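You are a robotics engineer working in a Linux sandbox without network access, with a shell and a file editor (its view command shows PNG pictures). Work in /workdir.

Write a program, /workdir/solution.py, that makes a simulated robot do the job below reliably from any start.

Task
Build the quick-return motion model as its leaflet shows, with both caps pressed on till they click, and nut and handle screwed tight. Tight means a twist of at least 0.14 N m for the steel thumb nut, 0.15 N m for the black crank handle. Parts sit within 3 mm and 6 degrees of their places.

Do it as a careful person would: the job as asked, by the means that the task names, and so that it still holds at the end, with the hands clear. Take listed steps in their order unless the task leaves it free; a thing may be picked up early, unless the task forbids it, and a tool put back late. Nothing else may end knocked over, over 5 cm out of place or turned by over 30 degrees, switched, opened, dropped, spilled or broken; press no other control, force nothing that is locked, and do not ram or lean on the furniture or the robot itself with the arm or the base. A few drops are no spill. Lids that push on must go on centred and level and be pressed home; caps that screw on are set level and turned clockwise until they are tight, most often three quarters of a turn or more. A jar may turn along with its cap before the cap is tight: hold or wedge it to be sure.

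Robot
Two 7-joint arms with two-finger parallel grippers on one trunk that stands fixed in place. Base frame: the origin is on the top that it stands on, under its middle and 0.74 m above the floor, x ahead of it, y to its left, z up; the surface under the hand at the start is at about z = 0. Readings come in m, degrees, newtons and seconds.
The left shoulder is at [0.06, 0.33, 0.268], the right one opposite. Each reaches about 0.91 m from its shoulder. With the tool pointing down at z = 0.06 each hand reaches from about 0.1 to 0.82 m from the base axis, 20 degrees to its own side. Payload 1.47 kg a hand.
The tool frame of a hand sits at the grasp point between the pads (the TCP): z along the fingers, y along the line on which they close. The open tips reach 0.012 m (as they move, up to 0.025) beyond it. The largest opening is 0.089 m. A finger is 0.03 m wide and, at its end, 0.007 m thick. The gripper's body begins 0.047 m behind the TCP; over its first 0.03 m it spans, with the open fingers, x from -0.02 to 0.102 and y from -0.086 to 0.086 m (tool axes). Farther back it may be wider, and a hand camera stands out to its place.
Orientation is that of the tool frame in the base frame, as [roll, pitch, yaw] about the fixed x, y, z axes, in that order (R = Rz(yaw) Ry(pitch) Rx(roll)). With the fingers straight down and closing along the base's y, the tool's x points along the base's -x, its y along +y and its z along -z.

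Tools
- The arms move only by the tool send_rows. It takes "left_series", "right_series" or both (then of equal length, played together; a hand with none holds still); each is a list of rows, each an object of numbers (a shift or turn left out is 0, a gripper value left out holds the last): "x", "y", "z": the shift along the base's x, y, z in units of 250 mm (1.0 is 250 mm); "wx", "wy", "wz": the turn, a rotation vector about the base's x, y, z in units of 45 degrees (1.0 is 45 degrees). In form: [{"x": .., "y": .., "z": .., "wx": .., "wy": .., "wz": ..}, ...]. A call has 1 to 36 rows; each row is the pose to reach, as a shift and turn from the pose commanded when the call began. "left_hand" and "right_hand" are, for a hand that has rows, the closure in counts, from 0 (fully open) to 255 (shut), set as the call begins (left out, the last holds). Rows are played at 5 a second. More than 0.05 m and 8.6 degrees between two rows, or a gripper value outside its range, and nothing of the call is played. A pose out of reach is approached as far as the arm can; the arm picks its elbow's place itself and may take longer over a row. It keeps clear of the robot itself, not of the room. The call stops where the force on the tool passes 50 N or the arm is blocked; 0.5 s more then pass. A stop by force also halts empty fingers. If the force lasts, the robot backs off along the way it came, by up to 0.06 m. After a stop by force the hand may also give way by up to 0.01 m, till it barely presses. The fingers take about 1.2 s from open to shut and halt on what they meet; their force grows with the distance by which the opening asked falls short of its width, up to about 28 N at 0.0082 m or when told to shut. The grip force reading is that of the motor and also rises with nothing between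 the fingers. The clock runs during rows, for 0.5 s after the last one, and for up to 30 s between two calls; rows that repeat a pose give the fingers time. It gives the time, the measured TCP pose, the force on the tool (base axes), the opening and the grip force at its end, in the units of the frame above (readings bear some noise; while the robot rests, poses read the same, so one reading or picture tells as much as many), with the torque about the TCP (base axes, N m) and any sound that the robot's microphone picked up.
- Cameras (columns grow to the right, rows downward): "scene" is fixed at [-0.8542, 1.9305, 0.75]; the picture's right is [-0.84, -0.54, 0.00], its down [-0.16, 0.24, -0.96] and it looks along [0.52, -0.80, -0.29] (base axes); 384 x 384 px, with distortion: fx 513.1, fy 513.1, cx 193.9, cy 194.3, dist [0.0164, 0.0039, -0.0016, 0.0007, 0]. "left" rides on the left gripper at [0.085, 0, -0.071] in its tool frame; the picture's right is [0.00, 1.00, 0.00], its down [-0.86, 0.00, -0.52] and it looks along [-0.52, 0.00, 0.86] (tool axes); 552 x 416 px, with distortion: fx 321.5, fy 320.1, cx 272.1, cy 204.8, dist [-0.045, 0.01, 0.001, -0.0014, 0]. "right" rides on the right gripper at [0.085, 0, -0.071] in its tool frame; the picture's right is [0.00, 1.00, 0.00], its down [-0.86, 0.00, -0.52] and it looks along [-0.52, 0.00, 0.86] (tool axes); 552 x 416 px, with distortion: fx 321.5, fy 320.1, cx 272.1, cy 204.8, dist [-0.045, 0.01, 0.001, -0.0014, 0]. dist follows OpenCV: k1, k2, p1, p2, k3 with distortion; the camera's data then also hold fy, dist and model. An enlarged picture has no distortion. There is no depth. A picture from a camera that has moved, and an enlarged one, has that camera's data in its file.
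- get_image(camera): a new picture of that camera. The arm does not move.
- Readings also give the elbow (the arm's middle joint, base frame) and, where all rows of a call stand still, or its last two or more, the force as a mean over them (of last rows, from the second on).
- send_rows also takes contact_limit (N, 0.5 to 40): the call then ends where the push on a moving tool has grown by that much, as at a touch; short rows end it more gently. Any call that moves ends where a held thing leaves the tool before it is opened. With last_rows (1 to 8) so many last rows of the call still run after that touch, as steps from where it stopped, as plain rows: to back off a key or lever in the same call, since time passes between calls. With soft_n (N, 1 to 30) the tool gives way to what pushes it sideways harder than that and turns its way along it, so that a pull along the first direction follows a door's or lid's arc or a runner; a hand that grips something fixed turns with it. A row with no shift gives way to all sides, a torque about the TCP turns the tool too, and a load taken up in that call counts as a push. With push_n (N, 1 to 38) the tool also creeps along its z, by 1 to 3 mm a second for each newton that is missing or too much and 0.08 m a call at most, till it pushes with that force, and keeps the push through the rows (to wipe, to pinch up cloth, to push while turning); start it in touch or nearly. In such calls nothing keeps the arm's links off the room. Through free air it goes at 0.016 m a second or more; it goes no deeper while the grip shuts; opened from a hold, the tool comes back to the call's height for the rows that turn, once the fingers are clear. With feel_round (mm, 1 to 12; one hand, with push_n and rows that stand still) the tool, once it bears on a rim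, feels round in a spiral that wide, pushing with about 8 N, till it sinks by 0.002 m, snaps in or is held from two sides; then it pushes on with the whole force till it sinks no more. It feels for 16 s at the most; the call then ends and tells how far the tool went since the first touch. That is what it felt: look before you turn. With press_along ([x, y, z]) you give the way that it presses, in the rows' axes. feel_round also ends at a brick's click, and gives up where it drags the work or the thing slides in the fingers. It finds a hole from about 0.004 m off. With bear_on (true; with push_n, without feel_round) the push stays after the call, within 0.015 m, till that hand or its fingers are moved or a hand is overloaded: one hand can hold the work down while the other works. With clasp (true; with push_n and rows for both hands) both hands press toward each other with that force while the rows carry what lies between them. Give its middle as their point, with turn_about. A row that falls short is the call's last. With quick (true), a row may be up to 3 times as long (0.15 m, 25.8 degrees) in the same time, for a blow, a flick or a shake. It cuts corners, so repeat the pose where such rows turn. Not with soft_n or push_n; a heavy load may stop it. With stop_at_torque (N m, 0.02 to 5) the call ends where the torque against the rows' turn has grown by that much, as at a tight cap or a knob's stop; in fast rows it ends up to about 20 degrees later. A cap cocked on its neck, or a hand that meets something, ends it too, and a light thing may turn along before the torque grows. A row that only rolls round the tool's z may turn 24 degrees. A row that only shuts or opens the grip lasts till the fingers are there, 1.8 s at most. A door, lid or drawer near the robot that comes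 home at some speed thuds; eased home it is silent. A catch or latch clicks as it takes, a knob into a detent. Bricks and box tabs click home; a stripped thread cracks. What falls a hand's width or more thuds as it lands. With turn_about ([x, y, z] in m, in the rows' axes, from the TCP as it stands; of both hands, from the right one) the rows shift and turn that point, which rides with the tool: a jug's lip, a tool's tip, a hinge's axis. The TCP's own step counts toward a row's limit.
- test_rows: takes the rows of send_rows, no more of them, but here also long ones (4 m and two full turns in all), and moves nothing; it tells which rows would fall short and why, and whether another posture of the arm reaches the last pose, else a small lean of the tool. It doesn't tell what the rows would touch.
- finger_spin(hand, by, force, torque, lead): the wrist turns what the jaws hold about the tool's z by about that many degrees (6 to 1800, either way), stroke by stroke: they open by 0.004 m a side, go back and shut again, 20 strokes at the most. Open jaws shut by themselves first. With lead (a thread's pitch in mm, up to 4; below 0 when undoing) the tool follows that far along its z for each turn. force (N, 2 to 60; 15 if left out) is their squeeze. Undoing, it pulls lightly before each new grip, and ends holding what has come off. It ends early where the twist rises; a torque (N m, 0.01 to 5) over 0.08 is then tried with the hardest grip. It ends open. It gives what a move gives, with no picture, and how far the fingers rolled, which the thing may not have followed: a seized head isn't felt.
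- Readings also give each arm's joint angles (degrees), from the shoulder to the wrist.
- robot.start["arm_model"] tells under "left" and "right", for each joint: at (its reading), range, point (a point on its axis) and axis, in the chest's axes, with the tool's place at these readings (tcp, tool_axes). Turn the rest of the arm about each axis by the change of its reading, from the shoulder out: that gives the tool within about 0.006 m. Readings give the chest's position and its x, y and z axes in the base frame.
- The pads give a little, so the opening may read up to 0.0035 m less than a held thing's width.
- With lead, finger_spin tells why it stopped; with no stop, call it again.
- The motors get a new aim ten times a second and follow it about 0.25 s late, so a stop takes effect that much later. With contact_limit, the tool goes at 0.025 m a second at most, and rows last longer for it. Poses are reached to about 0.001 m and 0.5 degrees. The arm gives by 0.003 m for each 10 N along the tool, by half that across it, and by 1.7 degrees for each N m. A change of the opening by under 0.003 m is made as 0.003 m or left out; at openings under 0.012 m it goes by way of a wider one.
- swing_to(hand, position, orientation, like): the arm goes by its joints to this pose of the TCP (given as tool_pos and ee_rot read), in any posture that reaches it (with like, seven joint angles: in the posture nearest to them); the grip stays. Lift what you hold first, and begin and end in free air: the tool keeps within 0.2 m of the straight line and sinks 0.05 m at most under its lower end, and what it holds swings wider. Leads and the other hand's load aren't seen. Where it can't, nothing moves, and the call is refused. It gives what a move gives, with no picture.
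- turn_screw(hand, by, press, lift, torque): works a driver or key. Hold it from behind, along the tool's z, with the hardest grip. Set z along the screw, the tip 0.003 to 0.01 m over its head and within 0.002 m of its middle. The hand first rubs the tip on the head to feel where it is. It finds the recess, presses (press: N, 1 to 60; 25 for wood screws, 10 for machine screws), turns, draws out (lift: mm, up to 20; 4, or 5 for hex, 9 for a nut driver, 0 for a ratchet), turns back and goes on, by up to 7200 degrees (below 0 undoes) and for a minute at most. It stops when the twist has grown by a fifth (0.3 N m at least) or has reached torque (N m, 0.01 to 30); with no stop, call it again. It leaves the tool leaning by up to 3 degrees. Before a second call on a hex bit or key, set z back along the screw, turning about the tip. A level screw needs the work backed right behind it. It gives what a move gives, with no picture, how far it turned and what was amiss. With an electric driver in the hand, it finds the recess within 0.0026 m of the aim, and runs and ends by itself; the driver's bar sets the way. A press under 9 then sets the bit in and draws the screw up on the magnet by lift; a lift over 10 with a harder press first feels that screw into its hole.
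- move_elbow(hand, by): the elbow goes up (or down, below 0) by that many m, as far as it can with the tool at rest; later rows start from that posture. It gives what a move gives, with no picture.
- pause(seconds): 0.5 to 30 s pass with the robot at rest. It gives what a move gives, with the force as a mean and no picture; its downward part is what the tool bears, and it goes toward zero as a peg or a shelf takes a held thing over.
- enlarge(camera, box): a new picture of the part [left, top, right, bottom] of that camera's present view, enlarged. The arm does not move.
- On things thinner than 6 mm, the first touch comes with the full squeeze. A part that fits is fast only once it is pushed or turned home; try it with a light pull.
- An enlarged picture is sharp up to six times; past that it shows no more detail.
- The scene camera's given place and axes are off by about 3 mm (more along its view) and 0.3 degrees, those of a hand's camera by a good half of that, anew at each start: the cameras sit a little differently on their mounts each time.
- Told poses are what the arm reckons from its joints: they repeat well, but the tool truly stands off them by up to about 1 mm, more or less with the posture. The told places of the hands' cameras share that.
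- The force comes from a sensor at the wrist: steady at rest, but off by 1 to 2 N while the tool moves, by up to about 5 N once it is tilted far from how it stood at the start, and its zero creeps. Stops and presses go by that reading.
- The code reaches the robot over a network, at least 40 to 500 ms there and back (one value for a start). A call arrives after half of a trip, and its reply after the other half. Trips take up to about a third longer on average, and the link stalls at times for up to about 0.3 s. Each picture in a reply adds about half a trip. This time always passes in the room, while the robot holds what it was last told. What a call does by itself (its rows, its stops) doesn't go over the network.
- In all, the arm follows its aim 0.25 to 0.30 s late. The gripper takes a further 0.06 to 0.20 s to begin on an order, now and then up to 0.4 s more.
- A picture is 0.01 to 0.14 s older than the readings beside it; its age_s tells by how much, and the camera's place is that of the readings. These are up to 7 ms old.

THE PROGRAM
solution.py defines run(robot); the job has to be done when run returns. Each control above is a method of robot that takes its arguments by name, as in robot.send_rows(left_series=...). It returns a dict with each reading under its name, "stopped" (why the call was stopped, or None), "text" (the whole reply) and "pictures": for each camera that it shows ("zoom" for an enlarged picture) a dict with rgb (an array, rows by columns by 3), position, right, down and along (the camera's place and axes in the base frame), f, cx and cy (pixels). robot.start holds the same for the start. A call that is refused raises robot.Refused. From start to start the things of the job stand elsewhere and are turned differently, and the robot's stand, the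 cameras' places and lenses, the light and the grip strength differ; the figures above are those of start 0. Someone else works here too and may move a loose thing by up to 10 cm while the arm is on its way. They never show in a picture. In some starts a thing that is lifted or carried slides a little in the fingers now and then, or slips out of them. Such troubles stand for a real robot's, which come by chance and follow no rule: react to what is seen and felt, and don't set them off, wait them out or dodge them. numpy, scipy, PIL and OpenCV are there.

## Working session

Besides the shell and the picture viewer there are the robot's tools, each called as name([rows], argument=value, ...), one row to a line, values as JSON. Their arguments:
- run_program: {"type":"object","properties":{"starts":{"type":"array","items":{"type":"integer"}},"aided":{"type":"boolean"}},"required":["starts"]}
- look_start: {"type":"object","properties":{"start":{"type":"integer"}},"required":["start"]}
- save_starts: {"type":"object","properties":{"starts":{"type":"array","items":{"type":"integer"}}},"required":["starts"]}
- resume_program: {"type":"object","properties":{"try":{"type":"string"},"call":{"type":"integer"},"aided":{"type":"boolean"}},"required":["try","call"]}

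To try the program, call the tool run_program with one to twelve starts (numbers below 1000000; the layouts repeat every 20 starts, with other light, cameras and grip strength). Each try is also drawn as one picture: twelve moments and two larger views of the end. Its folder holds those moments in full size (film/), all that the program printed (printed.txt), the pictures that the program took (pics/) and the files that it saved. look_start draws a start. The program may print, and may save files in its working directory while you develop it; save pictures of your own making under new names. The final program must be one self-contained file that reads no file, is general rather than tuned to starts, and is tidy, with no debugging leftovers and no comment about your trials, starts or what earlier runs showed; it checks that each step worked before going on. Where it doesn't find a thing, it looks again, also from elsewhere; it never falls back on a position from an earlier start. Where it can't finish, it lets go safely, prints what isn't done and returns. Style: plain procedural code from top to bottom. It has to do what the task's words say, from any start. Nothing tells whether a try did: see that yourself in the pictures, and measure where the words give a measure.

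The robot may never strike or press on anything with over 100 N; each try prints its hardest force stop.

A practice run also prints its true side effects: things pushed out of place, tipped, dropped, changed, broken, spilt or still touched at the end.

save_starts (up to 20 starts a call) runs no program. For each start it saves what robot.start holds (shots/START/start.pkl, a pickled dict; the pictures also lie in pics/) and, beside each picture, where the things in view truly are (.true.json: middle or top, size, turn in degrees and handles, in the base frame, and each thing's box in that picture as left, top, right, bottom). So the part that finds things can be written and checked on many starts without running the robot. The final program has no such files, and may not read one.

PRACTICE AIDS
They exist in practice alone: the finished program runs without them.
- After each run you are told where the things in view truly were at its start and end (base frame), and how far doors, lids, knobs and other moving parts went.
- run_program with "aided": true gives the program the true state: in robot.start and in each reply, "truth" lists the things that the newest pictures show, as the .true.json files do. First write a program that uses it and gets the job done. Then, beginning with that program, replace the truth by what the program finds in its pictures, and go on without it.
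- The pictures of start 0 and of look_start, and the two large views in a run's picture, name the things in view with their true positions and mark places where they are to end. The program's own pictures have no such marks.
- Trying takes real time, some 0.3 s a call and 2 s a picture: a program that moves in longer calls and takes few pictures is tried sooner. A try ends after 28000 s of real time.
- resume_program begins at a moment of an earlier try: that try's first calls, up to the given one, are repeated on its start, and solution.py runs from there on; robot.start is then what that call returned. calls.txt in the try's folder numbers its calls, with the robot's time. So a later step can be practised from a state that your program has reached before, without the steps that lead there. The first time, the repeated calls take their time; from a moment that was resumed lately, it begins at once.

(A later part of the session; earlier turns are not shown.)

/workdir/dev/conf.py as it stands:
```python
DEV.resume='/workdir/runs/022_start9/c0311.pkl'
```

```bash
cd /workdir && cat src/65_handle.py src/70_job.py
```

```text
# ---------------------------------------------------------------- picking up and putting down

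def adjust(cell, hand, goal):
    """A small, exact move by the joints."""
    joints = posture(hand, goal, near=hand.joints, slack=1)
    return joints is not None and follow(cell, hand, [(goal, joints)])


def advance(cell, hand, goal, way, slow, force):
    """Goes along the way till level with the goal, the last slow mm gently, or till the force is met.

    It tells how much is left.
    """
    def left():
        return (goal[:3, 3] - hand.tool[:3, 3]) @ way

    if left() < slow + 3 or not move(cell, hand, shifted(hand.tool, (left() - slow) * way), 4, contact_limit=force)["stopped"]:
        move(cell, hand, shifted(hand.tool, left() * way), 1, contact_limit=force)
    return left()


def press(cell, hand, force, rows, **options):
    """Pushes straight down with the force for so many rows."""
    return move(cell, hand, hand.tool, rest=rows - 1, push_n=force, press_along=[0, 0, -1], **options)


def let_go(cell, hand, width):
    set_fingers(cell, hand, width)
    if hand.load is not None:
        hand.load.pose, hand.load = hand.tool @ hand.in_hand, None


def withdraw(cell, hand, distance=HOVER):
    move(cell, hand, hand.tool @ pose((0, 0, -distance)), 12)


def still_holds(cell, hand):
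    """Whether the part is still between the fingers; if not, it counts as lying under them."""
    if hand.load is not None and abs(hand.width - hand.squeezed) > 4:
        thing = hand.load
        let_go(cell, hand, OPEN)
        thing.pose = shifted(thing.pose, -Z * height_over_floor(standing(cell), thing.kind, thing.pose))
    return hand.load is not None


def measure_load(cell, hand):
    """Measures from a picture how the part sits between the fingers; tells whether it is held.

    One picture tells little about distance, so a part that isn't where it was gripped is taken to have slid down.
    """
    if not still_holds(cell, hand):
        return False
    model, width = hand.load.kind.model, round(hand.width)
    points = place(hand.in_hand, hand.load.kind.cloud[::10])
    view = photograph(cell, hand, place(hand.tool, points[np.abs(points[:, 0]) < 80]), 8, 4.5)
    view.camera, view.covers = hand.mount, [(finger_model(width), FINGER_FRAME)]
    for box in hand_boxes(width)[2:8]:
        blank_out(view, box_corners(box), 1)
    down = unit(-hand.tool[2, :3] * (1, 0, 1))

    def fit_from(guess, reaches, shifts, turns):
        prior = belief(hand.gripped, shifts, turns, np.c_[np.cross(Y, down), Y, down])
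        frame = refine(model, guess, [view], reaches, prior=prior)
        return support(model, frame, [view]).edges, frame

    merit, best = fit_from(hand.in_hand, (1.2, 0.6, 0.35, 0.25), (0.6, 0.2, 1.2), (0.7, 1.5, 0.7))
    pads = Z * (finger_tip(width) - 5)
    for drop, pitch in itertools.product((0, 2.5, 5, 9), (-12, 0, 12) if merit < 0.45 else (0,)):
        guess = shifted(turned_about(hand.gripped, pads, turn(Y, pitch)), drop * down)
        other, frame = fit_from(guess, (2.5, 1.2, 0.6, 0.35, 0.25), (0.5 + model.radius / 30, 0.3, 5), (1.5, 8, 1.5))
        if other > merit + 0.05:
            merit, best = other - 0.04, frame
    hand.in_hand = best
    return True


def pick(cell, thing, plan):
    """Takes the part up as planned; tells whether the hand holds it."""
    hand, model, back = plan.hand, thing.kind.model, pose((0, 0, -HOVER))
    if not travel(cell, hand, thing.pose @ plan.frame @ back):
        return False
    points = place(thing.pose, thing.kind.cloud[::10])
    view = look(cell, hand, points[np.linalg.norm(points - hand.tool[:3, 3], axis=1) < 110], 10, 4)
    frame = refine(model, thing.pose, [view], (2.5, 1.2, 0.6, 0.3), prior=belief(thing.pose, (2, 2, 0.4), (1, 1, 2)))
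    if support(model, frame, [view]).edges < 0.25:
        return False
    thing.pose, goal = frame, frame @ plan.frame
    set_fingers(cell, hand, plan.opening)
    left = advance(cell, hand, goal, goal[:3, 2], 6, 5) if adjust(cell, hand, goal @ back) else HOVER
    if left < 3:
        if abs(hand.force[2]) > 2.5:
            withdraw(cell, hand, 1)
        missed = place(inverse(hand.tool), goal[:3, 3]) * (1, 0, 1)
        set_fingers(cell, hand, 0)
        if -5 < hand.width - plan.width < 2:
            hand.load, hand.in_hand = thing, pose(missed) @ inverse(plan.frame)
            hand.gripped = hand.in_hand
            hand.grip_width, hand.squeezed = plan.width, hand.width
            move(cell, hand, shifted(hand.tool, 25 * Z), 3)
            move(cell, hand, shifted(hand.tool, 55 * Z), 12)
            return measure_load(cell, hand)
        set_fingers(cell, hand, plan.opening)
    withdraw(cell, hand)
    set_fingers(cell, hand, OPEN)
    return False


def put_down(cell, hand):
    """Puts the held part down on a free spot, turned toward upright as far as the hand can; tells whether it could."""
    thing, width, can_reach = hand.load, hand.grip_width, reach_checker(cell)
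    spot = free_spot(cell, thing)
    around = surroundings(standing(cell), spot)
    for tilt in (0, 90, 180)[thing.kind is PIN:]:
        for alike in thing.kind.alike[::len(thing.kind.alike) // 2] if thing.kind.flips else [np.eye(4)]:
            way = laying(hand, thing.kind, hand.in_hand @ alike, width, tilt, spot, around, can_reach)
            if way is not None and travel(cell, hand, shifted(way.tool, HOVER * Z)):
                advance(cell, hand, way.tool, -Z, 8, 4)
                let_go(cell, hand, width + 12)
                move(cell, hand, shifted(hand.tool, 8 * Z), 3)
                withdraw(cell, hand)
                set_fingers(cell, hand, OPEN)
                return True
    return False


# ---------------------------------------------------------------- the seats on the motion board

def placed(cell, kind):
    return [thing for thing in cell.things if thing.placed and thing.kind is kind]


def seat_of(cell, kind, number):
    """Where the part belongs, as things now stand.

    marks: the points that decide the place; bases: the parts that carry them; depth: how far the part goes down
    from the first touch; lean: how far the tool may lean; short: how far the part may slide down by itself.
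    """
    def seat(at, level, angle, marks, depth, bases=(), lean=32, short=2, spare=20, proud=0):
        return Record(pose=cell.board.pose @ pose((*at, level), turn(Z, angle)), depth=depth, lean=lean, short=short,
                      marks=place(cell.board.pose, [(*spot, z) for spot, z in marks]), spare=spare, entry=np.zeros(3),
                      steadied=kind in (LINK, CAP), proud=proud,
                      bases=[thing for base in bases for thing in placed(cell, base)])

    def spot_on(base, point):
        return place(inverse(cell.board.pose) @ placed(cell, base)[0].pose, point)[:2]

    if kind is WHEEL:
        return seat(AXLE, WHEEL_LEVEL, 90, [(AXLE, 33), (TIMING_HOLE, BOARD_TOP)], 16)
    if kind is PIN:
        hole = spot_on(WHEEL, (-33, 0, 8))
        result = seat(TIMING_HOLE, 8, 0, [(hole, 27), (AXLE, 37)], 19, [WHEEL], lean=47, short=13)
        result.entry = cell.board.pose[:3, :2] @ (hole - TIMING_HOLE)
        return result
    if kind is RAIL:
        x = RAIL_TRACKS[number]
        return seat((x, RAIL_MIDDLE), BOARD_TOP, 90, [((x, RAIL_MIDDLE + y), 26) for y in (-48, 48)], 12)
    if kind is DOUBLE_ARROW:
        return seat(ARROW_PLACE, BOARD_TOP, 90, [(np.add(ARROW_PLACE, (0, y)), 23) for y in (-22, 22)], 9, short=4)
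    if kind is CURVED_ARROW:
        return seat(AXLE, BOARD_TOP, 0, [(polar(64, angle, AXLE), 23) for angle in (-125, -80)], 9, short=4)
    if kind is NUT:
        return seat(PIVOT, 46, 0, [(PIVOT, 53)], 10, lean=8, short=0, proud=7)
    crank = spot_on(WHEEL, (CRANK, 0, 38))
    if kind is ARM:
        return seat(PIVOT, ARM_LEVEL, heading(crank - PIVOT), [(PIVOT, 53), (crank, 53)], 20, [WHEEL])
    if kind is HANDLE:
        return seat(crank, 47, 0, [(crank, 54)], 10, [WHEEL], lean=8, short=0, proud=7)
    tip = spot_on(ARM, (ARM_LENGTH, 0, 23))
    if kind is BLOCK:
        return seat(crank, ARM_LEVEL, heading(tip - PIVOT), [(crank, 53)], 20, [WHEEL, ARM], lean=17, short=5)
    if kind is RAM:
        y = tip[1] - np.sqrt(LINK_LENGTH ** 2 - (RAM_TRACK - tip[0]) ** 2)
        return seat((RAM_TRACK, y), BOARD_TOP, 90, [(tip, 57)] + [((x, y), 30) for x in RAIL_TRACKS], 14, [ARM], short=6)
    ram = spot_on(RAM, (0, 0, 44))
    if kind is LINK:
        return seat((tip + ram) / 2, LINK_LEVEL, heading(tip - ram), [(tip, 57), (ram, 57)], 14, [ARM, RAM])
    at = (ram, tip)[number]
    return seat(at, 52, 0, [(at, 57)], 8, [(RAM, ARM)[number], LINK], lean=17, short=0, proud=2)


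def refit_assembly(cell, bases, views):
    """Fits the motion board and the given parts on it to the views; tells whether they are as expected."""
    built = [thing for thing in standing(cell) if thing.placed or thing is cell.board]

    def fit_all(shift):
        poses, merits = {thing: shifted(thing.pose, shift) for thing in built}, []
        for thing in [cell.board] + bases:
            others = [(other.kind.model, poses[other]) for other in built if other is not thing and other.placed]
            spreads = ((2, 2, 1), (0.15, 0.15, 0.5)) if thing is cell.board else ((1, 1, 0.7), (0.4, 0.4, 1.5))
            frame = refine(thing.kind.model, poses[thing], views, (2, 1, 0.5, 0.3), others, belief(poses[thing], *spreads))
            merits.append(support(thing.kind.model, frame, views, others).edges)
            change = frame @ inverse(poses[thing])
            poses.update({other: change @ poses[other] for other in (built if thing is cell.board else [thing])})
        return np.mean(merits[1:] or merits), poses

    merit, poses = fit_all(np.zeros(3))
    if merit < 0.45:
        merit, poses = max([(merit, poses)] + [fit_all(shift) for shift in (3 * X, -3 * X, 3 * Y, -3 * Y)],
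                           key=lambda fit: fit[0])
    if merit > 0.25:
        for thing, frame in poses.items():
            thing.pose = frame
    return merit > 0.25


def views_of_seat(cell, hand, tool, marks, margin):
    """Two pictures of the marks from poses near the given one of the tool."""
    ahead, options = unit(tool[:3, 0] * (1, 1, 0)), []
    points = (marks[:, None] + 6 * np.array([X, -X, Y, -Y, Z / 2, -Z])).reshape(-1, 3)
    for x, y, z in itertools.product(range(-75, 76, 25), (0, -25, 25, -45, 45, -70, 70), (20, 45, 75)):
        stop = shifted(tool, x * ahead + y * np.cross(Z, ahead) + z * Z)
        options.append((1.5 * share_in_view(hand, stop, points) - np.linalg.norm((x, y, z)) / 300, hand, stop))
    return two_views(cell, options, marks, margin, 4.5)


def find_board_again(cell):
    x, y = cell.board.pose[:2, 3]
    for spots in ([(x + 50, y - 90, 0), (x + 50, y + 90, 0)], [(380, cell.middle + y, 20) for y in (-250, 0, 250)]):
        if find_board(cell, overviews(cell, spots)):
            return True
    return False


# ---------------------------------------------------------------- fitting the parts

def seating_now(cell, hand, seat):
    """The way to seat the part as it is held, with more leeway than when the grasp was chosen."""
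    seat = Record(**{**vars(seat), "short": seat.short + 2, "lean": seat.lean + 6})
    return seating(hand, hand.load.kind, hand.in_hand, hand.grip_width, seat,
                   surroundings(standing(cell), seat.pose[:3, 3]), reach_checker(cell))


def line_up(cell, hand, number):
    """Brings the held part to just above its seat; gives the seat and the tool's pose at it, or None."""
    kind = hand.load.kind
    seat = seat_of(cell, kind, number)
    way = seating_now(cell, hand, seat)
    if way is None:
        return None
    views = views_of_seat(cell, hand, shifted(seat.pose @ way.alike @ inverse(hand.in_hand), seat.depth * Z), seat.marks, 24)
    if len(views) < 2 or not still_holds(cell, hand):
        return None
    if not refit_assembly(cell, seat.bases, views):
        find_board_again(cell)
        return None
    seat = seat_of(cell, kind, number)
    above = seat.entry + (seat.depth + 5) * Z
    if not travel(cell, hand, shifted(seat.pose @ way.alike @ inverse(hand.in_hand), above + 10 * Z)) \
            or not measure_load(cell, hand):
        return None
    way = seating_now(cell, hand, seat)
    if way is None:
        return None
    tool = seat.pose @ way.alike @ inverse(hand.in_hand)
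    if turn_size(tool[:3, :3] @ hand.tool[:3, :3].T) > 3 and not travel(cell, hand, shifted(tool, above + 10 * Z)):
        return None
    seat.short = way.short
    return (seat, tool) if adjust(cell, hand, shifted(tool, above)) else None


def wiggle(cell, hand, angle):
    """Turns the held part a little about its axis and back, pressing it lightly down."""
    axes, middle = hand.tool[:3, :3], place(hand.tool @ hand.in_hand, (0, 0, 0))
    move(cell, hand, turned_about(hand.tool, middle, turn(Z, angle)), 1, push_n=3, press_along=[0, 0, -1],
         stop_at_torque=0.08)
    move(cell, hand, turned_about(hand.tool, middle, axes @ hand.tool[:3, :3].T), 1, rest=8, push_n=4,
         press_along=[0, 0, -1])


def slide_on(cell, hand, seat, tool):
    """Lowers the held part onto its seat, feeling for it if it catches; tells whether it went on."""
    def height():
        return hand.tool[2, 3] - tool[2, 3] - seat.short - seat.proud

    if np.linalg.norm(seat.entry) > 0.4:
        if advance(cell, hand, shifted(tool, seat.entry + 13 * Z), -Z, 20, 6) > 2:
            return False
        adjust(cell, hand, shifted(tool, 13 * Z))
    advance(cell, hand, shifted(tool, (seat.short - 2) * Z), -Z, 30, 5)
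    for _ in range(2):
        if height() > 2:
            press(cell, hand, 10, 10)
        if height() > 3:
            press(cell, hand, 10, 1, feel_round=3)
    for angle in (8, -8) if hand.load.kind is BLOCK else ():
        if -0.5 < height() < 4:
            wiggle(cell, hand, angle)
    return height() < 2.5


def steady_arm(cell, hand):
    """Bears down on the slotted arm beside its pivot, so that it can't tip when its far end is pressed."""
    arm = placed(cell, ARM)[0]

    def tool(angle, height):
        return pose(place(arm.pose, (24, 0, 8 + finger_tip(0) + height)), pointing_down(heading(arm.pose[:3, 0]) + angle))

    angle = next((angle for angle in (90, 180, -90) if travel(cell, hand, tool(angle, HOVER))), None)
    if angle is None:
        return False
    if not refit_assembly(cell, [], [look(cell, hand, place(cell.board.pose, [(*PIVOT, 40)]), 50, 3.5)]):
        find_board_again(cell)
        return False
    set_fingers(cell, hand, 0)
    if not adjust(cell, hand, tool(angle, 30)):
        return False
    hand.bearing = True
    advance(cell, hand, tool(angle, -2), -Z, 14, 8)
    press(cell, hand, 35, 12, bear_on=True)
    return abs(hand.tool[2, 3] - tool(angle, 0)[2, 3]) < 3


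def lift_off(cell, hand):
    """Raises the hand clear of the model and opens it."""
    hand.bearing = False
    move(cell, hand, shifted(hand.tool, 25 * Z), 5)
    move(cell, hand, shifted(hand.tool, 45 * Z), 15, width=OPEN, rest=2)


def press_on(cell, hand, seat):
    """Presses on the top of a cap with the finger tips till it clicks; tells whether it did."""
    top = pose(place(seat.pose, (0, 0, 13)) + finger_tip(0) * Z, pointing_down(heading(hand.tool[:3, 0])))
    move(cell, hand, shifted(hand.tool, 28 * Z), 5)
    set_fingers(cell, hand, 0)
    if adjust(cell, hand, shifted(top, 10 * Z)):
        advance(cell, hand, shifted(top, -2 * Z), -Z, 14, 4)
        for force in (8, 12, 16, 20, 25, 30, 36):
            if "snap" not in cell.heard:
                press(cell, hand, force, 8)
    return "snap" in cell.heard


def screw_on(cell, hand):
    """Turns the held nut or handle down till it is tight."""
    for _ in range(3):
        reply = take_readings(cell, cell.robot.finger_spin(hand=hand.name, by=1800, force=25, torque=0.25, lead=1))
        if reply["stopped"]:
            return True
    return False


def true_pose(cell, thing, frame, views):
    """The pose of a part on the model that the views bear out best, from the given one upward, and its merit."""
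    model = thing.kind.model
    others = [(other.kind.model, other.pose) for other in standing(cell) if other.placed and other is not thing]
    guesses = [shifted(frame, rise * Z) for rise in (0, 4, 8, 13)]
    if model.radius > 30:
        guesses += [turned_about(frame, place(frame, (end, *model.centre[1:])), turn(frame[:3, 1], side * 450 / model.radius))
                    for end, side in zip(model.bounds[:, 0], (-0.5, 0.5))]
    fits = [refine(model, guess, views, (2, 1, 0.5, 0.3), others, belief(guess, (2, 2, 2), (2, 2, 3))) for guess in guesses]
    merits = [support(model, fit, views, others).edges - 0.03 * (number > 0) for number, fit in enumerate(fits)]
    return fits[np.argmax(merits)], max(merits)


def check_seated(cell, hand, thing, seat):
    """Looks whether the part sits on its seat, and notes where it is."""
    model, thing.placed = thing.kind.model, False
    views = views_of_seat(cell, hand, shifted(hand.tool, -45 * Z), place(seat.pose, thing.kind.cloud[::len(thing.kind.cloud) // 9]), 8)
    if len(views) == 2:
        others = [(other.kind.model, other.pose) for other in standing(cell) if other.placed]
        thing.pose, merit = true_pose(cell, thing, seat.pose, views)
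        thing.placed = merit > 0.3 and same_pose(thing.kind, thing.pose, seat.pose, 2.8, 5 if thing.kind.spins else 10)
    if thing.placed:
        thing.pose = refine(model, seat.pose, views, (2, 1, 0.5, 0.3), others, belief(seat.pose, (1.5, 1.5, 0.1), (0.1, 0.1, 2)))
    return thing.placed


def attach(cell, hand, number):
    """Fits the held part; tells whether it sits as it should."""
    thing, aim = hand.load, line_up(cell, hand, number)
    if aim is None:
        return False
    seat, tool = aim
    cell.heard = ""
    if not slide_on(cell, hand, seat, tool):
        move(cell, hand, shifted(hand.tool, (seat.depth + 20) * Z), 4)
        measure_load(cell, hand)
        return False
    fast = thing.kind not in (NUT, HANDLE) or screw_on(cell, hand)
    let_go(cell, hand, hand.grip_width + RELEASE)
    fast = press_on(cell, hand, seat) if thing.kind is CAP else fast
    lift_off(cell, hand)
    return check_seated(cell, hand, thing, seat) and fast


def install(cell, hand, number):
    """Fits the held part, with the other hand steadying the slotted arm where that is needed."""
    helper = other_hand(cell, hand)
    ready = not seat_of(cell, hand.load.kind, number).steadied or steady_arm(cell, helper)
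    fitted_well = ready and attach(cell, hand, number)
    if helper.bearing:
        lift_off(cell, helper)
    return fitted_well


def fit_part(cell, kind, number):
    """Fetches a part of the kind and fits it, trying again after a mishap; tells whether it is fitted."""
    thing = min((thing for thing in cell.things if thing.kind is kind and not thing.placed),
                key=lambda thing: thing.pose is None)
    for _ in range(8):
        hand = holder_of(cell, thing)
        if hand is None:
            if not locate(cell, thing):
                return False
            plan = plan_pick(cell, thing, seat_of(cell, kind, number))
            if plan is None:
                return False
            pick(cell, thing, plan)
        elif seating_now(cell, hand, seat_of(cell, kind, number)) is None:
            put_down(cell, hand)
        elif install(cell, hand, number):
            return True
    return False


STEPS = ((WHEEL, 0), (PIN, 0), (ARM, 0), (BLOCK, 0), (RAIL, 0), (RAIL, 1), (RAM, 0), (LINK, 0), (CAP, 0), (CAP, 1),
         (HANDLE, 0), (NUT, 0), (DOUBLE_ARROW, 0), (CURVED_ARROW, 0))


def run(robot):
    cell = new_cell(robot)
    if not take_stock(cell):
        print("Not done: the motion board was not found.")
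        return
    for kind, number in STEPS:
        if not fit_part(cell, kind, number):
            print("Not done: the", kind.name)
            return
```

```bash
cd /workdir && cat dev/t_log.py dev/build.sh dev/mock.py dev/p1.py dev/lib.py dev/ed.py dev/show.py
```

```text
# ---- dev only
import pickle,time,sys,os,traceback
np.set_printoptions(precision=1,suppress=True,linewidth=200)
DEV=Record(n=0,calls=0,truth={},cell=None,t=0.0,pics=0,stop=None,depth=0,only=None)
TN={'motion board':BOARD,'parts board':TRAY,'blue crank wheel':WHEEL,'orange timing pin':PIN,'yellow slotted arm':ARM,'brass slide block':BLOCK,'guide rail':RAIL,'green ram':RAM,'black link':LINK,'curved red arrow':CURVED_ARROW,'double red arrow':DOUBLE_ARROW,'white push cap':CAP,'steel thumb nut':NUT,'black crank handle':HANDLE}
KINDS={k.name:k for k in list(TN.values())+[REST,HOLDER]}
LOG=open('log.txt','w',buffering=1)
def say(*a): print('%4d %4.0f'%(DEV.calls,DEV.t),*a,file=LOG)
class Spy:
    def __init__(s,r): s.r=r; s.start=r.start; s.Refused=r.Refused
    def __getattr__(s,n):
        f=getattr(s.r,n)
        def g(**k):
            try: r=f(**k)
            except s.Refused as e: DEV.calls+=1; say('   REFUSED',n,str(e)[:200]); raise
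            DEV.calls+=1; DEV.t=r.get('time',DEV.t); DEV.last=r
            if 'truth' in r:
                ts=r['truth']; DEV.truth=ts['things'] if isinstance(ts,dict) else ts
            extra={x:r[x] for x in r if x.split('_')[0] not in ('left','right','chest') and 'joints allow' not in x and x not in ('time','text','pictures','truth','stopped','chest position','chest axes','head pan, tilt')}
            if (r.get('stopped') or extra or n=='finger_spin' or 'push_n' in k) and n!='enlarge':
                h=k.get('hand') or ('left' if 'left_series' in k else 'right')
                say('   .',n,{x:v for x,v in k.items() if 'series' not in x and x not in ('like','position','orientation','press_along')},'|',(r.get('stopped') or '').replace('the force on the tool changed by as much as was asked','TOUCH').split('; the commanded')[0].replace('stopped in ','')[:160],{x:str(v)[:200] for x,v in extra.items() if not x.startswith('stopped')},'z %.1f'%(r[h+'_tool_pos'][2]*1000),'F',r[h+'_contact_force'],'M',r[h+'_moment'],'w %.1f'%(r[h+'_gripper_width']*1000),'yaw',r[h+'_ee_rot'][2])
                if n=='finger_spin': say('     ',[l for l in r['text'].split('\n') if not l.startswith(('left_','right_','chest','time','head'))])
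            return r
        return g
def true_err(kind,frame):
    p=place(frame,kind.model.centre); tr=[t for t in DEV.truth if TN.get(t['name']) is kind]
    if not tr: return 'tilt %.0f'%tilt_of(frame)
    t=min(tr,key=lambda t:np.linalg.norm(np.array(t['centre'])*1000-p))
    return 'err %s tilt %.0f/%s'%(p-np.array(t['centre'])*1000,tilt_of(frame),t.get('tilt'))
def snap(name,views,items,others=()):
    ims=[]
    for v in views:
        k=min(1.5,620/v.rgb.shape[1]); im=cv2.resize(np.clip(v.rgb[:,:,::-1].astype(np.float32)*(0.75+0.25*v.free[...,None]),0,255).astype(np.uint8),None,fx=k,fy=k,interpolation=cv2.INTER_AREA)
        for m,T in items:
            i,o=edges_in_view(m,T,v,others,3000); px=(project(v,place(T,m.edge[i]))[0]+.5)*k-.5
            for p,q in zip(px,o): cv2.circle(im,(int(p[0]*16),int(p[1]*16)),11,(0,0,255) if q else (0,255,0),-1,cv2.LINE_AA,4)
        ims.append(im)
    if ims:
        H=max(i.shape[0] for i in ims); cv2.imwrite('s%04d_%s.jpg'%(DEV.calls,name.replace(' ','_')),np.hstack([cv2.copyMakeBorder(i,0,H-i.shape[0],0,4,0) for i in ims]))
def keep(name,views,**k):
    pickle.dump(dict(views=[dict(jpg=cv2.imencode('.png',np.clip(v.rgb.astype(np.float32)*0.7,0,255).astype(np.uint8))[1],camera=v.camera,focal=v.focal,centre=v.centre,free=cv2.imencode('.png',v.free)[1],distance=v.distance) for v in views],truth=DEV.truth,**k),open('k%04d_%s.pkl'%(DEV.calls,name.replace(' ','_')),'wb'))
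def state_of(cell): return [(t.kind.name,None if t.pose is None else t.pose.copy(),t.placed) for t in cell.things]
def wrap(name):
    def deco(w):
        f=globals()[name]; globals()[name]=lambda *a,**k:w(f,*a,**k)
    return deco
@wrap('photograph')
def _(f,*a):
    v=f(*a); DEV.views=getattr(DEV,'views',[])[-1:]+[v]; return v
@wrap('support')
def _(f,*a):
    DEV.fit=f(*a); return DEV.fit
@wrap('take_stock')
def _(f,cell):
    t=time.process_time(); r=f(cell); say('stock',r,'cpu %.0f'%(time.process_time()-t),'board',cell.board.pose[:3,3],'%.1f'%heading(cell.board.pose[:3,0]),'leaf',cell.leaflet[:2,3],[h.mount[:3,3]-LENS for h in cell.hands])
    return r
@wrap('find_leaflet')
def _(f,views,*a):
    keep('survey',views); return f(views,*a)
@wrap('inspect')
def _(f,cell,thing):
    t=time.process_time(); st=state_of(cell); r=f(cell,thing); fit=support(thing.kind.model,thing.pose,DEV.views)
    say(' inspect',thing.kind.name,r,middle_of(thing),'s%.2f'%fit.score,true_err(thing.kind,thing.pose),'cpu %.1f'%(time.process_time()-t))
    snap('insp_'+thing.kind.name,DEV.views,[(thing.kind.model,thing.pose)]); keep('insp_'+thing.kind.name,DEV.views,state=st,index=cell.things.index(thing),pose=thing.pose); return r
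@wrap('plan_pick')
def _(f,cell,thing,seat):
    t=time.process_time(); p=f(cell,thing,seat)
    say(' plan',None if p is None else '%s cost %.2f open +%d pitch %.0f lean %.0f yaw %.0f at %s'%(p.hand.name,p.cost,p.opening-p.width,lean_of(p.frame),lean_of(thing.pose@p.frame),heading((thing.pose@p.frame)[:3,0]),place(p.frame,(0,0,finger_tip(p.width)))),'cpu %.1f'%(time.process_time()-t)); return p
@wrap('pick')
def _(f,cell,thing,plan):
    r=f(cell,thing,plan); say(' pick',r,'w %.1f/%.1f'%(plan.hand.width,plan.width)); return r
@wrap('measure_load')
def _(f,cell,hand):
    old=getattr(hand,'in_hand',None); t=time.process_time(); r=f(cell,hand)
    if r:
        k=hand.load.kind; v=DEV.views[-1]
        say('  load e%.2f'%support(k.model,hand.in_hand,[v]).edges,'d',(place(hand.in_hand,k.model.centre)-place(old,k.model.centre)).round(2).tolist(),Rotation.from_matrix(hand.in_hand[:3,:3]@old[:3,:3].T).as_rotvec(degrees=True),true_err(k,hand.tool@hand.in_hand),'cpu %.1f'%(time.process_time()-t))
        snap('load_'+k.name,[v],[(k.model,hand.in_hand)]); keep('load_'+k.name,[v],kind=k.name,old=old,pose=hand.in_hand,width=hand.width,tool=hand.tool)
    else: say('  LOST')
    return r
@wrap('refit_assembly')
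def _(f,cell,bases,views):
    old={t:t.pose for t in [cell.board]+bases}; t0=time.process_time(); st=state_of(cell); r=f(cell,bases,views); pl=[(t.kind.model,t.pose) for t in cell.things if t.placed]
    say('  seat',r,*['%s e%.2f d%s'%(t.kind.name[-5:],support(t.kind.model,t.pose,views,[o for o in pl if o[1] is not t.pose]).edges,middle_of(t)-place(old[t],t.kind.model.centre)) for t in old],'cpu %.1f'%(time.process_time()-t0))
    snap('seat',views,[(t.kind.model,t.pose) for t in old],pl); keep('seat',views,state=st,bases=[cell.things.index(b) for b in bases]); return r
@wrap('advance')
def _(f,cell,hand,*a):
    r=f(cell,hand,*a); say('  advance left %.1f'%r,'F',hand.force,'off',(hand.tool[:2,3]-a[0][:2,3]).round(2).tolist()); return r
@wrap('travel')
def _(f,cell,hand,goal,*a):
    r=f(cell,hand,goal,*a)
    if not r: say('  TRAVEL FAILED',hand.name,hand.tool[:3,3],'->',goal[:3,3],'lean %.0f yaw %.0f'%(lean_of(goal),heading(goal[:3,0])))
    return r
@wrap('check_seated')
def _(f,cell,hand,thing,seat):
    r=f(cell,hand,thing,seat); say(' seated',r,'e%.2f'%DEV.fit.edges,'d',middle_of(thing)-place(seat.pose,thing.kind.model.centre),'truth vs seat',true_err(thing.kind,seat.pose))
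    snap('seated_'+thing.kind.name,DEV.views,[(thing.kind.model,thing.pose)]); keep('seated_'+thing.kind.name,DEV.views,state=state_of(cell),index=cell.things.index(thing),seat=seat.pose); return r
@wrap('put_down')
def _(f,cell,hand):
    r=f(cell,hand); say(' put_down',r,hand.tool[:3,3],'lean %.0f'%lean_of(hand.tool)); return r
@wrap('slide_on')
def _(f,cell,hand,seat,tool):
    r=f(cell,hand,seat,tool); say('  slide_on',r,'short',seat.short,'height %.1f'%(hand.tool[2,3]-tool[2,3]-seat.short),'goal z %.1f'%tool[2,3],true_err(hand.load.kind,seat.pose)); return r
def checkpoint(cell,name):
    pickle.dump(dict(things=state_of(cell),cell={k:v for k,v in vars(cell).items() if k not in ('robot','hands','things','board')},hands=[{k:v for k,v in vars(h).items() if k!='load'} for h in cell.hands],calls=DEV.calls),open(name,'wb'))
def restore(cell,name):
    d=pickle.load(open(name,'rb')); vars(cell).update(d['cell']); DEV.calls=d['calls']
    cell.things=[Record(kind=KINDS[n],pose=p,placed=q) for n,p,q in d['things']]; cell.board=[t for t in cell.things if t.kind is BOARD][0]
    for h,v in zip(cell.hands,d['hands']): vars(h).update(v)
@wrap('fit_part')
def _(f,cell,kind,number):
    if len(placed(cell,kind))>number: return True
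    if DEV.only is not None and kind not in DEV.only: return DEV.stop is None
    checkpoint(cell,'c%04d.pkl'%DEV.calls); say('STEP',kind.name,number); r=f(cell,kind,number)
    if not r: say('FAILED',kind.name)
    return r and kind is not DEV.stop
if os.path.exists('/workdir/dev/conf.py'): exec(open('/workdir/dev/conf.py').read())
@wrap('run')
def _(f,robot):
    robot=Spy(robot); t=time.time()
    if getattr(DEV,'resume',None):
        st=robot.start; robot.start=dict(pickle.load(open('/workdir/shots/0/start.pkl','rb')),**{k:v for k,v in st.items() if k!='pictures'})
        globals()['take_stock']=lambda cell:(restore(cell,DEV.resume),take_readings(cell,st),True)[-1]
    try: f(robot)
    except Exception: say(traceback.format_exc()); print('CRASH')
    say('END real %.0f cpu %.0f rss %d'%(time.time()-t,time.process_time(),__import__('resource').getrusage(0).ru_maxrss/1000))
@wrap('adjust')
def _(f,cell,hand,goal):
    r=f(cell,hand,goal); say('  adjust',r,'res',(hand.tool[:3,3]-goal[:3,3]).round(2).tolist(),'%.2f'%turn_size(hand.tool[:3,:3]@goal[:3,:3].T)); return r
@wrap('press_on')
def _(f,cell,hand,seat):
    r=f(cell,hand,seat); say('  press_on',r,'height %.1f'%(hand.tool[2,3]-finger_tip(0)-seat.pose[2,3]-13)); return r
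@wrap('steady_arm')
def _(f,cell,hand):
    r=f(cell,hand); say('  steady',r,'height %.1f'%(hand.tool[2,3]-finger_tip(0)-placed(cell,ARM)[0].pose[2,3]-8),hand.force); return r
@wrap('true_pose')
def _(f,cell,thing,frame,views):
    r=f(cell,thing,frame,views); say('  true_pose e%.2f'%r[1],'d',place(r[0],thing.kind.model.centre)-place(frame,thing.kind.model.centre),Rotation.from_matrix(r[0][:3,:3]@frame[:3,:3].T).as_rotvec(degrees=True),true_err(thing.kind,r[0]),'arm',[t.get('tilt') for t in DEV.truth if 'slotted' in t['name']]); return r
@wrap('screw_on')
def _(f,cell,hand,*a):
    z=hand.tool[2,3]; r=f(cell,hand,*a); say('  screw_on',r,'sank %.1f'%(z-hand.tool[2,3])); return r
#!/bin/bash
cd /workdir; cat src/*.py "$@" > solution.py; python3 -m py_compile solution.py && wc -l solution.py
# kinematic stand-in: no vision, no physics
__name__='x'; exec(open('/workdir/dev/p1.py').read())
class Mock:
    class Refused(Exception): pass
    def __init__(s,cell): s.cell=cell; s.n=0; s.dist=0
    def swing_to(s,hand,position,orientation,like):
        h=s.cell.hands[hand=='right']; s.dist+=np.abs(np.array(like)-h.joints).max(); h.joints=np.array(like); h.tool=arm_chain(h,h.joints)[0]; s.n+=1; return dict(stopped=None)
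def take_readings(cell,r):
    if 'left_tool_pos' in r:
        for h in cell.hands: h.joints=np.array(r[h.name+'_joint angles']); h.tool=arm_chain(h,h.joints)[0]; h.width=OPEN; h.force=np.zeros(3)
    return r
OUT=[]
def move(cell,hand,goal,step=30,width=None,rest=0,**o):
    q=posture(hand,goal,near=hand.joints,slack=0)
    if q is None: OUT.append('[NOIK %s]'%hand.joints.round())
    else:
        hand.joints=q; g=room_gap(cell,hand,q,hand.width); a=arms_gap(hand,q,other_hand(cell,hand),other_hand(cell,hand).joints)
        if g<0 or a<5: OUT.append('[gap %.0f %.0f]'%(g,a))
    hand.tool=goal
    if width is not None: hand.width=width if width>0 else cell.want
    return dict(stopped=None,text='click')
def look(cell,hand,*a): return Record(camera=camera_of(hand,hand.tool))
def refine(model,frame,*a,**k): return frame
def support(*a): return Record(edges=1,score=1)
def inspect(cell,thing): return bool(close_views(cell,place(thing.pose,thing.kind.cloud[::10]),32,3.5)) or OUT.append('[NOVIEW]') or True
def measure_load(cell,hand): return hand.load is not None
def screw_on(cell,hand,seat,tool): advance(cell,hand,tool,30,4); return True
def wrap(name):
    def deco(w):
        f=globals()[name]; globals()[name]=lambda *a,**k:w(f,*a,**k)
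    return deco
@wrap('pick')
def _(f,cell,thing,p):
    cell.want=p.width; OUT.append('%s%.1f'%(p.hand.name[0],p.cost)+('+%d'%round(p.opening-p.width) if p.opening-p.width<17 else '')+('p%.0f'%lean_of(p.frame) if lean_of(p.frame)>1 else '')); return f(cell,thing,p)
@wrap('travel')
def _(f,cell,hand,goal,*a):
    r=f(cell,hand,goal,*a)
    if not r: OUT.append('[T %s %s]'%(hand.name[0],goal[:3,3].round())); cell.failed=(hand,goal)
    return r
@wrap('put_down')
def _(f,cell,hand):
    th=hand.load; r=f(cell,hand); OUT.append('lay' if r else '[NOLAY]')
    if r:
        t=tilt_of(th.pose); z=th.pose[:3,2]; w=Z if t<45 else -Z if t>135 else unit(z*(1,1,0)); th.pose=turned_about(th.pose,middle_of(th),turn_onto(z,w)); th.pose=shifted(th.pose,-Z*height_over_floor(standing(cell),th.kind,th.pose)); OUT.append('%.0f'%t)
    return r
for s in map(int,sys.argv[1:]):
    cell=cell_of(s); cell.robot=Mock(cell); OUT.clear(); t=time.time()
    for k,n in STEPS:
        OUT.append('| '+k.name.split()[-1][:3]); t1=time.time()
        if not fit_part(cell,k,n):
            th=[t for t in cell.things if t.kind is k and not t.placed][0]; OUT.append('FAIL(%.0f at %s)'%(tilt_of(th.pose),middle_of(th).round())); th.pose=seat_of(cell,k,n).pose; th.placed=True
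            for h in cell.hands: h.load=None; h.width=OPEN
        if time.time()-t1>12: OUT.append('%.0fs'%(time.time()-t1))
    o=[]
    for x in OUT:
        if x not in o[-4:] or x[0]=='|': o.append(x)
    print(s%20,'%.0fs %d'%(time.time()-t,cell.robot.n),' '.join(o),flush=True)
exec(open('/workdir/dev/lib.py').read())
KINDS={k.name:k for k in list(NAMES.values())+[REST,HOLDER]}
def cell_of(s):
    cell=new_cell(Record(start=start_of(0))); f=pickle.load(open(f'data/found{s}.pkl','rb'))
    cell.things=[Record(kind=KINDS[n],pose=p,placed=False) for n,p,_ in f]; cell.board=cell.things[0]; cell.middle=cell.board.pose[1,3]; cell.wall=cell.middle-630
    cell.leaflet=pose((530,cell.middle,0)); cell.leaflet_reach=235
    for t in cell.things[1:]:
        if not t.kind.fixed: t.pose=shifted(t.pose,-Z*min(0,height_over_floor(cell.things,t.kind,t.pose)))
    return cell
if __name__=='__main__':
  for s in map(int,sys.argv[1:]):
    cell=cell_of(s); out=[]
    for k,n in STEPS:
        th=[t for t in cell.things if t.kind is k and not t.placed][0]; seat=seat_of(cell,k,n); t=time.time(); p=plan_pick(cell,th,seat)
        if p is None: out.append('%s NONE(%.0f) %.0fs'%(k.name[-5:],tilt_of(th.pose),time.time()-t))
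        else:
            w=seating(p.hand,k,inverse(p.frame),p.width,seat,surroundings([o for o in cell.things if o is not th],seat.pose[:3,3]),reach_checker(cell))
            out.append('%s %s%.1f+%d p%.0f %s %.0fs'%(k.name[-5:],p.hand.name[0],p.cost,p.opening-p.width,lean_of(p.frame),'LAY(%.0f)'%tilt_of(th.pose) if w is None else 's%d'%w.short,time.time()-t))
        th.pose=seat.pose; th.placed=True
    print(s,' | '.join(out))
import glob,pickle,json,sys,time
for f in sorted(glob.glob('/workdir/src/*.py')): exec(compile(open(f).read(),f,'exec'))
def start_of(s): return pickle.load(open(f'/workdir/shots/{s}/start.pkl','rb'))
def truth_of(s):
    seen={}
    for c in ['scene','left','right']:
        for t in json.load(open(f'/workdir/shots/{s%20}/pics/000_{c}.true.json'))['things']: seen[(t['name'],tuple(t['centre']))]=t
    return list(seen.values())
np.set_printoptions(precision=2,suppress=True,linewidth=200)
def draw(view,items,k=1,others=(),im=None):
    if im is None: im=cv2.resize(np.clip(view.rgb[:,:,::-1],0,255).astype(np.uint8),None,fx=k,fy=k,interpolation=cv2.INTER_CUBIC)
    for model,T in items:
        idx,out=edges_in_view(model,T,view,others,most=3000)
        px=(project(view,place(T,model.edge[idx]))[0]+0.5)*k-0.5
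        for p,o in zip(px,out): cv2.circle(im,(int(round(p[0]*16)),int(round(p[1]*16))),12,(0,0,255) if o else (0,255,0),-1,cv2.LINE_AA,4)
    return im
def sheet(ims,cols=2,out='/workdir/v/a.png',k=1):
    H=max(i.shape[0] for i in ims); W=max(i.shape[1] for i in ims)
    ims=[cv2.copyMakeBorder(i,0,H-i.shape[0],0,W-i.shape[1],0) for i in ims]
    while len(ims)%cols: ims=ims+[np.zeros_like(ims[0])]
    im=np.vstack([np.hstack(ims[i:i+cols]) for i in range(0,len(ims),cols)])
    cv2.imwrite(out,cv2.resize(im,None,fx=k,fy=k,interpolation=cv2.INTER_AREA))
def bundle(make,p,obs,free,reaches,K,sig=0.1,quiet=False):
    """obs: [views,T,T0]; K 6x6 prior stiffness"""
    p0=dict(p)
    for reach in reaches:
        m=make(p); D=[]; key=lambda m: np.c_[m.edge,4*m.face_a,4*m.face_b]
        for k in free:
            q=dict(p); q[k]+=0.05; m2=make(q); d,i=cKDTree(key(m2)).query(key(m))
            dd=m2.edge[i]-m.edge; dd-=m2.tangent[i]*(dd*m2.tangent[i]).sum(1,keepdims=True); dd/=0.05
            dd[np.linalg.norm(dd,axis=1)>2.2]=0; D.append(dd)
        D=np.array(D).reshape(len(free),len(m.edge),3); n=len(free); N=n+6*len(obs); H=np.zeros((N,N)); g=np.zeros(N); blocks=[]
        for j,(vs,T,T0) in enumerate(obs):
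            c=place(T,m.centre); s=n+6*j; cols=np.r_[:n,s:s+6]
            for v in vs:
                idx,out=edges_in_view(m,T,v,most=3000)
                if len(idx)<5: continue
                r=match_edges(m,T,v,idx,reach)
                blocks.append((cols,np.c_[np.einsum('kmi,mi->mk',D[:,idx]@T[:3,:3].T,r.direction),r.direction,np.cross(r.points-c,r.direction)],r.miss,r.clear*np.minimum(r.length,1)))
            H[s:s+6,s:s+6]+=K; g[s:s+6]+=K@np.r_[place(T0,m.centre)-c,Rotation.from_matrix(T0[:3,:3]@T[:3,:3].T).as_rotvec()]
        for i,k in enumerate(free): H[i,i]+=sig; g[i]+=sig*(p0[k]-p[k])
        st=np.zeros(N)
        for so in (.6,.35,.25):
            A=H.copy(); b=g.copy()
            for cols,J,ms,ws in blocks:
                w=ws/(1+((ms-J@st[cols])/(so*reach))**2)**2; A[np.ix_(cols,cols)]+=J.T*w@J; b[cols]+=J.T*w@ms
            st=np.linalg.solve(A,b)
        for i,k in enumerate(free): p[k]+=st[i]
        for j,o in enumerate(obs):
            s=st[n+6*j:][:6]; o[1]=shifted(turned_about(o[1],place(o[1],m.centre),Rotation.from_rotvec(s[3:]).as_matrix()),s[:3])
    print(' '.join(f'{k}={p[k]:.2f}' for k in free))
    return make(p)
def survey_of(s):
    d=pickle.load(open(f'/workdir/data/survey{s}.pkl','rb')); M=pickle.load(open('/workdir/data/mounts.pkl','rb')); st=start_of(0)
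    cell=Record(hands=[new_hand(n,st) for n in ('left','right')]); take_readings(cell,st); vs=[]
    for h in cell.hands: h.tool=pose((0,0,-5000))
    for v in d['views']:
        h=cell.hands[v['hand']=='right']; rgb=v['rgb'].astype(np.float32); h.tool=v['tool']; h.mount=M[s,h.name]
        w=make_view(rgb,camera_of(h,h.tool),v['focal'],v['centre'],cv2.erode((rgb.sum(2)>3).astype(np.uint8),np.ones((13,13)),borderValue=0))
        h.width=OPEN; w.distance=420; blank_out_robot(cell,h,w); h.tool=pose((0,0,-5000)); w.hand=h.name; w.y=v['y']; vs.append(w)
    return vs,d['truth']
NAMES={'motion board':BOARD,'parts board':TRAY,'blue crank wheel':WHEEL,'orange timing pin':PIN,'yellow slotted arm':ARM,'brass slide block':BLOCK,'guide rail':RAIL,'green ram':RAM,'black link':LINK,'curved red arrow':CURVED_ARROW,'double red arrow':DOUBLE_ARROW,'white push cap':CAP,'steel thumb nut':NUT,'black crank handle':HANDLE}
def balanced(s):
    vs,ts=survey_of(s)
    for h in ('left','right'):
        px=np.vstack([v.rgb[::8,::8][v.free[::8,::8]>0] for v in vs if v.hand==h][:1])+5; w=px[:,0]/px[:,2]
        k=(w>np.percentile(w,45))&(w<np.percentile(w,90)); g=np.median(px[k]/px[k][:,1:2],0)/(1.02,1,0.97)
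        for v in vs:
            if v.hand==h: v.rgb/=g.astype(np.float32)
    return vs,ts
def tilt(T): return angle_between(T[:3,2],Z)
KINDS={k.name:k for k in list(NAMES.values())+[REST,HOLDER]}
def kept(f):
    d=pickle.load(open(glob.glob(f)[0],'rb')); vs=[]
    for v in d['views']:
        w=make_view((cv2.imdecode(v['jpg'],1)/0.7).astype(np.float16),v['camera'],v['focal'],v['centre'],cv2.imdecode(v['free'],0)); w.distance=v['distance']; vs.append(w)
    d['views']=vs
    if 'state' in d:
        cell=new_cell(Record(start=start_of(0))); cell.things=[Record(kind=KINDS[n],pose=p,placed=q) for n,p,q in d['state']]; cell.board=[t for t in cell.things if t.kind is BOARD][0]; d['cell']=cell
    return Record(**d)
def sub(f,a,b):
    f='/workdir/'+(f if '/' in f else __import__('glob').glob('/workdir/src/%s*'%f)[0][9:]); s=open(f).read(); assert s.count(a)==1,(f,s.count(a),a); open(f,'w').write(s.replace(a,b))
def redef(f,name,new):
    import re
    f='/workdir/'+(f if '/' in f else __import__('glob').glob('/workdir/src/%s*'%f)[0][9:]); s=open(f).read()
    m=re.search(r'^def %s\(.*?(?=\n\n\n\S|\n*\Z)'%name,s,re.S|re.M); assert m,name
    open(f,'w').write(s[:m.start()]+new.strip('\n')+s[m.end():])
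import sys,cv2,numpy as np,glob
# show.py run pattern... : stacks overlays
fs=[f for p in sys.argv[2:] for f in sorted(glob.glob(glob.glob('/workdir/runs/%s*'%sys.argv[1])[0]+'/'+p+'*') if '/' in p else sorted(glob.glob(glob.glob('/workdir/runs/%s'%sys.argv[1])[0]+'/s*'+p+'*.jpg')))]
ims=[cv2.imread(f) for f in fs]; rows=[[]]; W=1300
for f,i in zip(fs,ims):
    if i.shape[1]>W: i=cv2.resize(i,None,fx=W/i.shape[1],fy=W/i.shape[1],interpolation=cv2.INTER_AREA)
    cv2.putText(i,f.split('/')[-1][:22],(4,16),0,0.5,(255,0,255),1)
    if sum(j.shape[1] for j in rows[-1])+i.shape[1]>W: rows.append([])
    rows[-1].append(i)
out=[]
for r in rows:
    H=max(i.shape[0] for i in r); r=np.hstack([cv2.copyMakeBorder(i,0,H-i.shape[0],0,0,0) for i in r]); out.append(cv2.copyMakeBorder(r,0,0,0,W-r.shape[1],0))
cv2.imwrite('/workdir/v/a.png',np.vstack(out)); print(len(fs),np.vstack(out).shape)
```

```bash
cd /workdir && echo "" > dev/conf.py && grep -v "adjust True\|  load e" runs/024_start9/log.txt | grep -A28 "STEP crank handle" | cut -c1-420; ls runs/017_start0 | head -30; cat dev/conf_insp.py
```

```text
 447  726 STEP crank handle 0
 451  731  inspect crank handle True [514.7 151.5  18.9] s0.58 err [-0.3  0.5 -0.1] tilt 0/0 cpu 1.1
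 451  731  plan left cost 0.76 open +17 pitch 0 lean 0 yaw -15 at [0.  0.  1.8] cpu 0.3
 457  742   advance left 0.3 F [ 0.3 -0.4  0.8] off [0.03, -0.35]
 461  748  pick True w 25.3/25.8
 466  756   seat True board e0.67 d[ 0.3 -0.1  0.2] wheel e0.62 d[1.1 0.7 0.4] cpu 0.1
 470  764    . send_rows {'contact_limit': 5} | row 17 (left hand): TOUCH {} z 76.6 F [0.3, -0.2, 1.2] M [0.03, 0.06, 0.04] w 25.3 yaw -60.1
 470  764   advance left 4.3 F [ 0.3 -0.2  1.2] off [0.28, -0.25]
 470  764   slide_on True short 0 height 2.3 goal z 74.3 err [-0.1  0.6 -3. ] tilt 0/0
 471  829    . finger_spin {'hand': 'left', 'by': 1800, 'force': 25, 'torque': 0.25, 'lead': 1} |  {'fingers rolled': '1080.0', 'strokes': '7'} z 74.3 F [0.1, -1.0, 0.8] M [0.15, 0.01, 0.04] w 38.5 yaw 119.7
 471  829       ['fingers rolled: 1080.0', 'strokes: 7']
 472  851    . finger_spin {'hand': 'left', 'by': 1800, 'force': 25, 'torque': 0.25, 'lead': 1} | the twist at the wrist rose to the torque asked for {'fingers rolled': '10.0', 'strokes': '2'} z 74.5 F [-0.1, -0.7, 0.5] M [0.11, -0.03, 0.04] w 38.5 yaw -77.1
 472  851       ['fingers rolled: 10.0', 'strokes: 2', 'stopped: the twist at the wrist rose to the torque asked for']
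 472  851   screw_on True sank 2.1
 479  860   true_pose e0.62 d [-0.6 -0.7 -1.3] [0.1 0.3 0.1] err [-0.7  0.9 -1.3] tilt 0/0 arm [1]
 479  860  seated True e0.13 d [-1.  -1.1 -0. ] truth vs seat err [-0.1  1.6  0. ] tilt 0/0
 479  860 STEP thumb nut 0
 483  866  inspect thumb nut True [382.9  69.3  14.8] s0.54 err [-0.1  0.3 -0.2] tilt 0/0 cpu 1.3
 483  866  plan right cost 0.32 open +18 pitch 0 lean 0 yaw 45 at [0. 0. 2.] cpu 0.3
 490  882   advance left -0.3 F [-0.2  0.7  0.4] off [-0.53, 0.12]
 494  888  pick True w 22.0/21.4
 498  892   seat True board e0.65 d[-0.2 -0.2  0. ] cpu 0.1
 502  898    . send_rows {'contact_limit': 5} | row 11 (right hand): TOUCH {} z 78.5 F [0.4, 1.8, -1.7] M [-0.08, -0.09, -0.01] w 22.0 yaw 45.0
 502  898   advance left 7.8 F [ 0.4  1.8 -1.7] off [0.4, 0.46]
 502  898   slide_on True short 0 height 5.8 goal z 72.7 err [-0.2  0.1 -4.6] tilt 0/0
 503  962    . finger_spin {'hand': 'right', 'by': 1800, 'force': 25, 'torque': 0.25, 'lead': 1} |  {'fingers rolled': '1050.0', 'strokes': '7'} z 75.7 F [0.1, 1.2, 0.9] M [-0.19, 0.01, -0.01] w 32.8 yaw -105.1
 503  962       ['fingers rolled: 1050.0', 'strokes: 7']
 504 1024    . finger_spin {'hand': 'right', 'by': 1800, 'force': 25, 'torque': 0.25, 'lead': 1} |  {'fingers rolled': '900.0', 'strokes': '6'} z 72.8 F [0.1, 0.8, 0.9] M [-0.13, 0.01, 0.0] w 32.8 yaw -105.0
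 504 1024       ['fingers rolled: 900.0', 'strokes: 6']
calls.txt
film
film.png
final.pkl
k0043_insp_crank_wheel.pkl
k0049_insp_slotted_arm.pkl
k0053_insp_ram.pkl
k0057_insp_double_arrow.pkl
k0061_insp_curved_arrow.pkl
k0065_insp_timing_pin.pkl
k0069_insp_link.pkl
k0069_insp_slide_block.pkl
k0075_insp_guide_rail.pkl
k0081_insp_guide_rail.pkl
k0085_insp_crank_handle.pkl
k0089_insp_push_cap.pkl
k0093_insp_push_cap.pkl
k0097_insp_thumb_nut.pkl
log.txt
pics
printed.txt
s0043_insp_crank_wheel.jpg
s0049_insp_slotted_arm.jpg
s0053_insp_ram.jpg
s0057_insp_double_arrow.jpg
s0061_insp_curved_arrow.jpg
s0065_insp_timing_pin.jpg
s0069_insp_link.jpg
s0069_insp_slide_block.jpg
s0075_insp_guide_rail.jpg
def run_insp(robot):
    cell=new_cell(robot); take_stock(cell)
    s=int(os.getcwd().split('start')[-1])%20; ts=json.load(open('/workdir/data/truth%d.json'%s)); used=[]
    for th in cell.things[:14]:
        tr=[t for t in ts if TN.get(t['name']) is th.kind and t not in used]
        if not tr: say('no truth',th.kind.name); continue
        t=min(tr,key=lambda t:0 if th.pose is None else np.linalg.norm(np.array(t['centre'])*1000-middle_of(th))); used.append(t); c=np.array(t['centre'])*1000
        if th.pose is None or np.linalg.norm(c-middle_of(th))>15:
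            say('SURVEY MISSED',th.kind.name,c,None if th.pose is None else middle_of(th)); R=turn(Z,t['yaw']); th.pose=pose(c-R@th.kind.model.centre,R)
        inspect(cell,th)
    checkpoint(cell,'final.pkl')
import json
```

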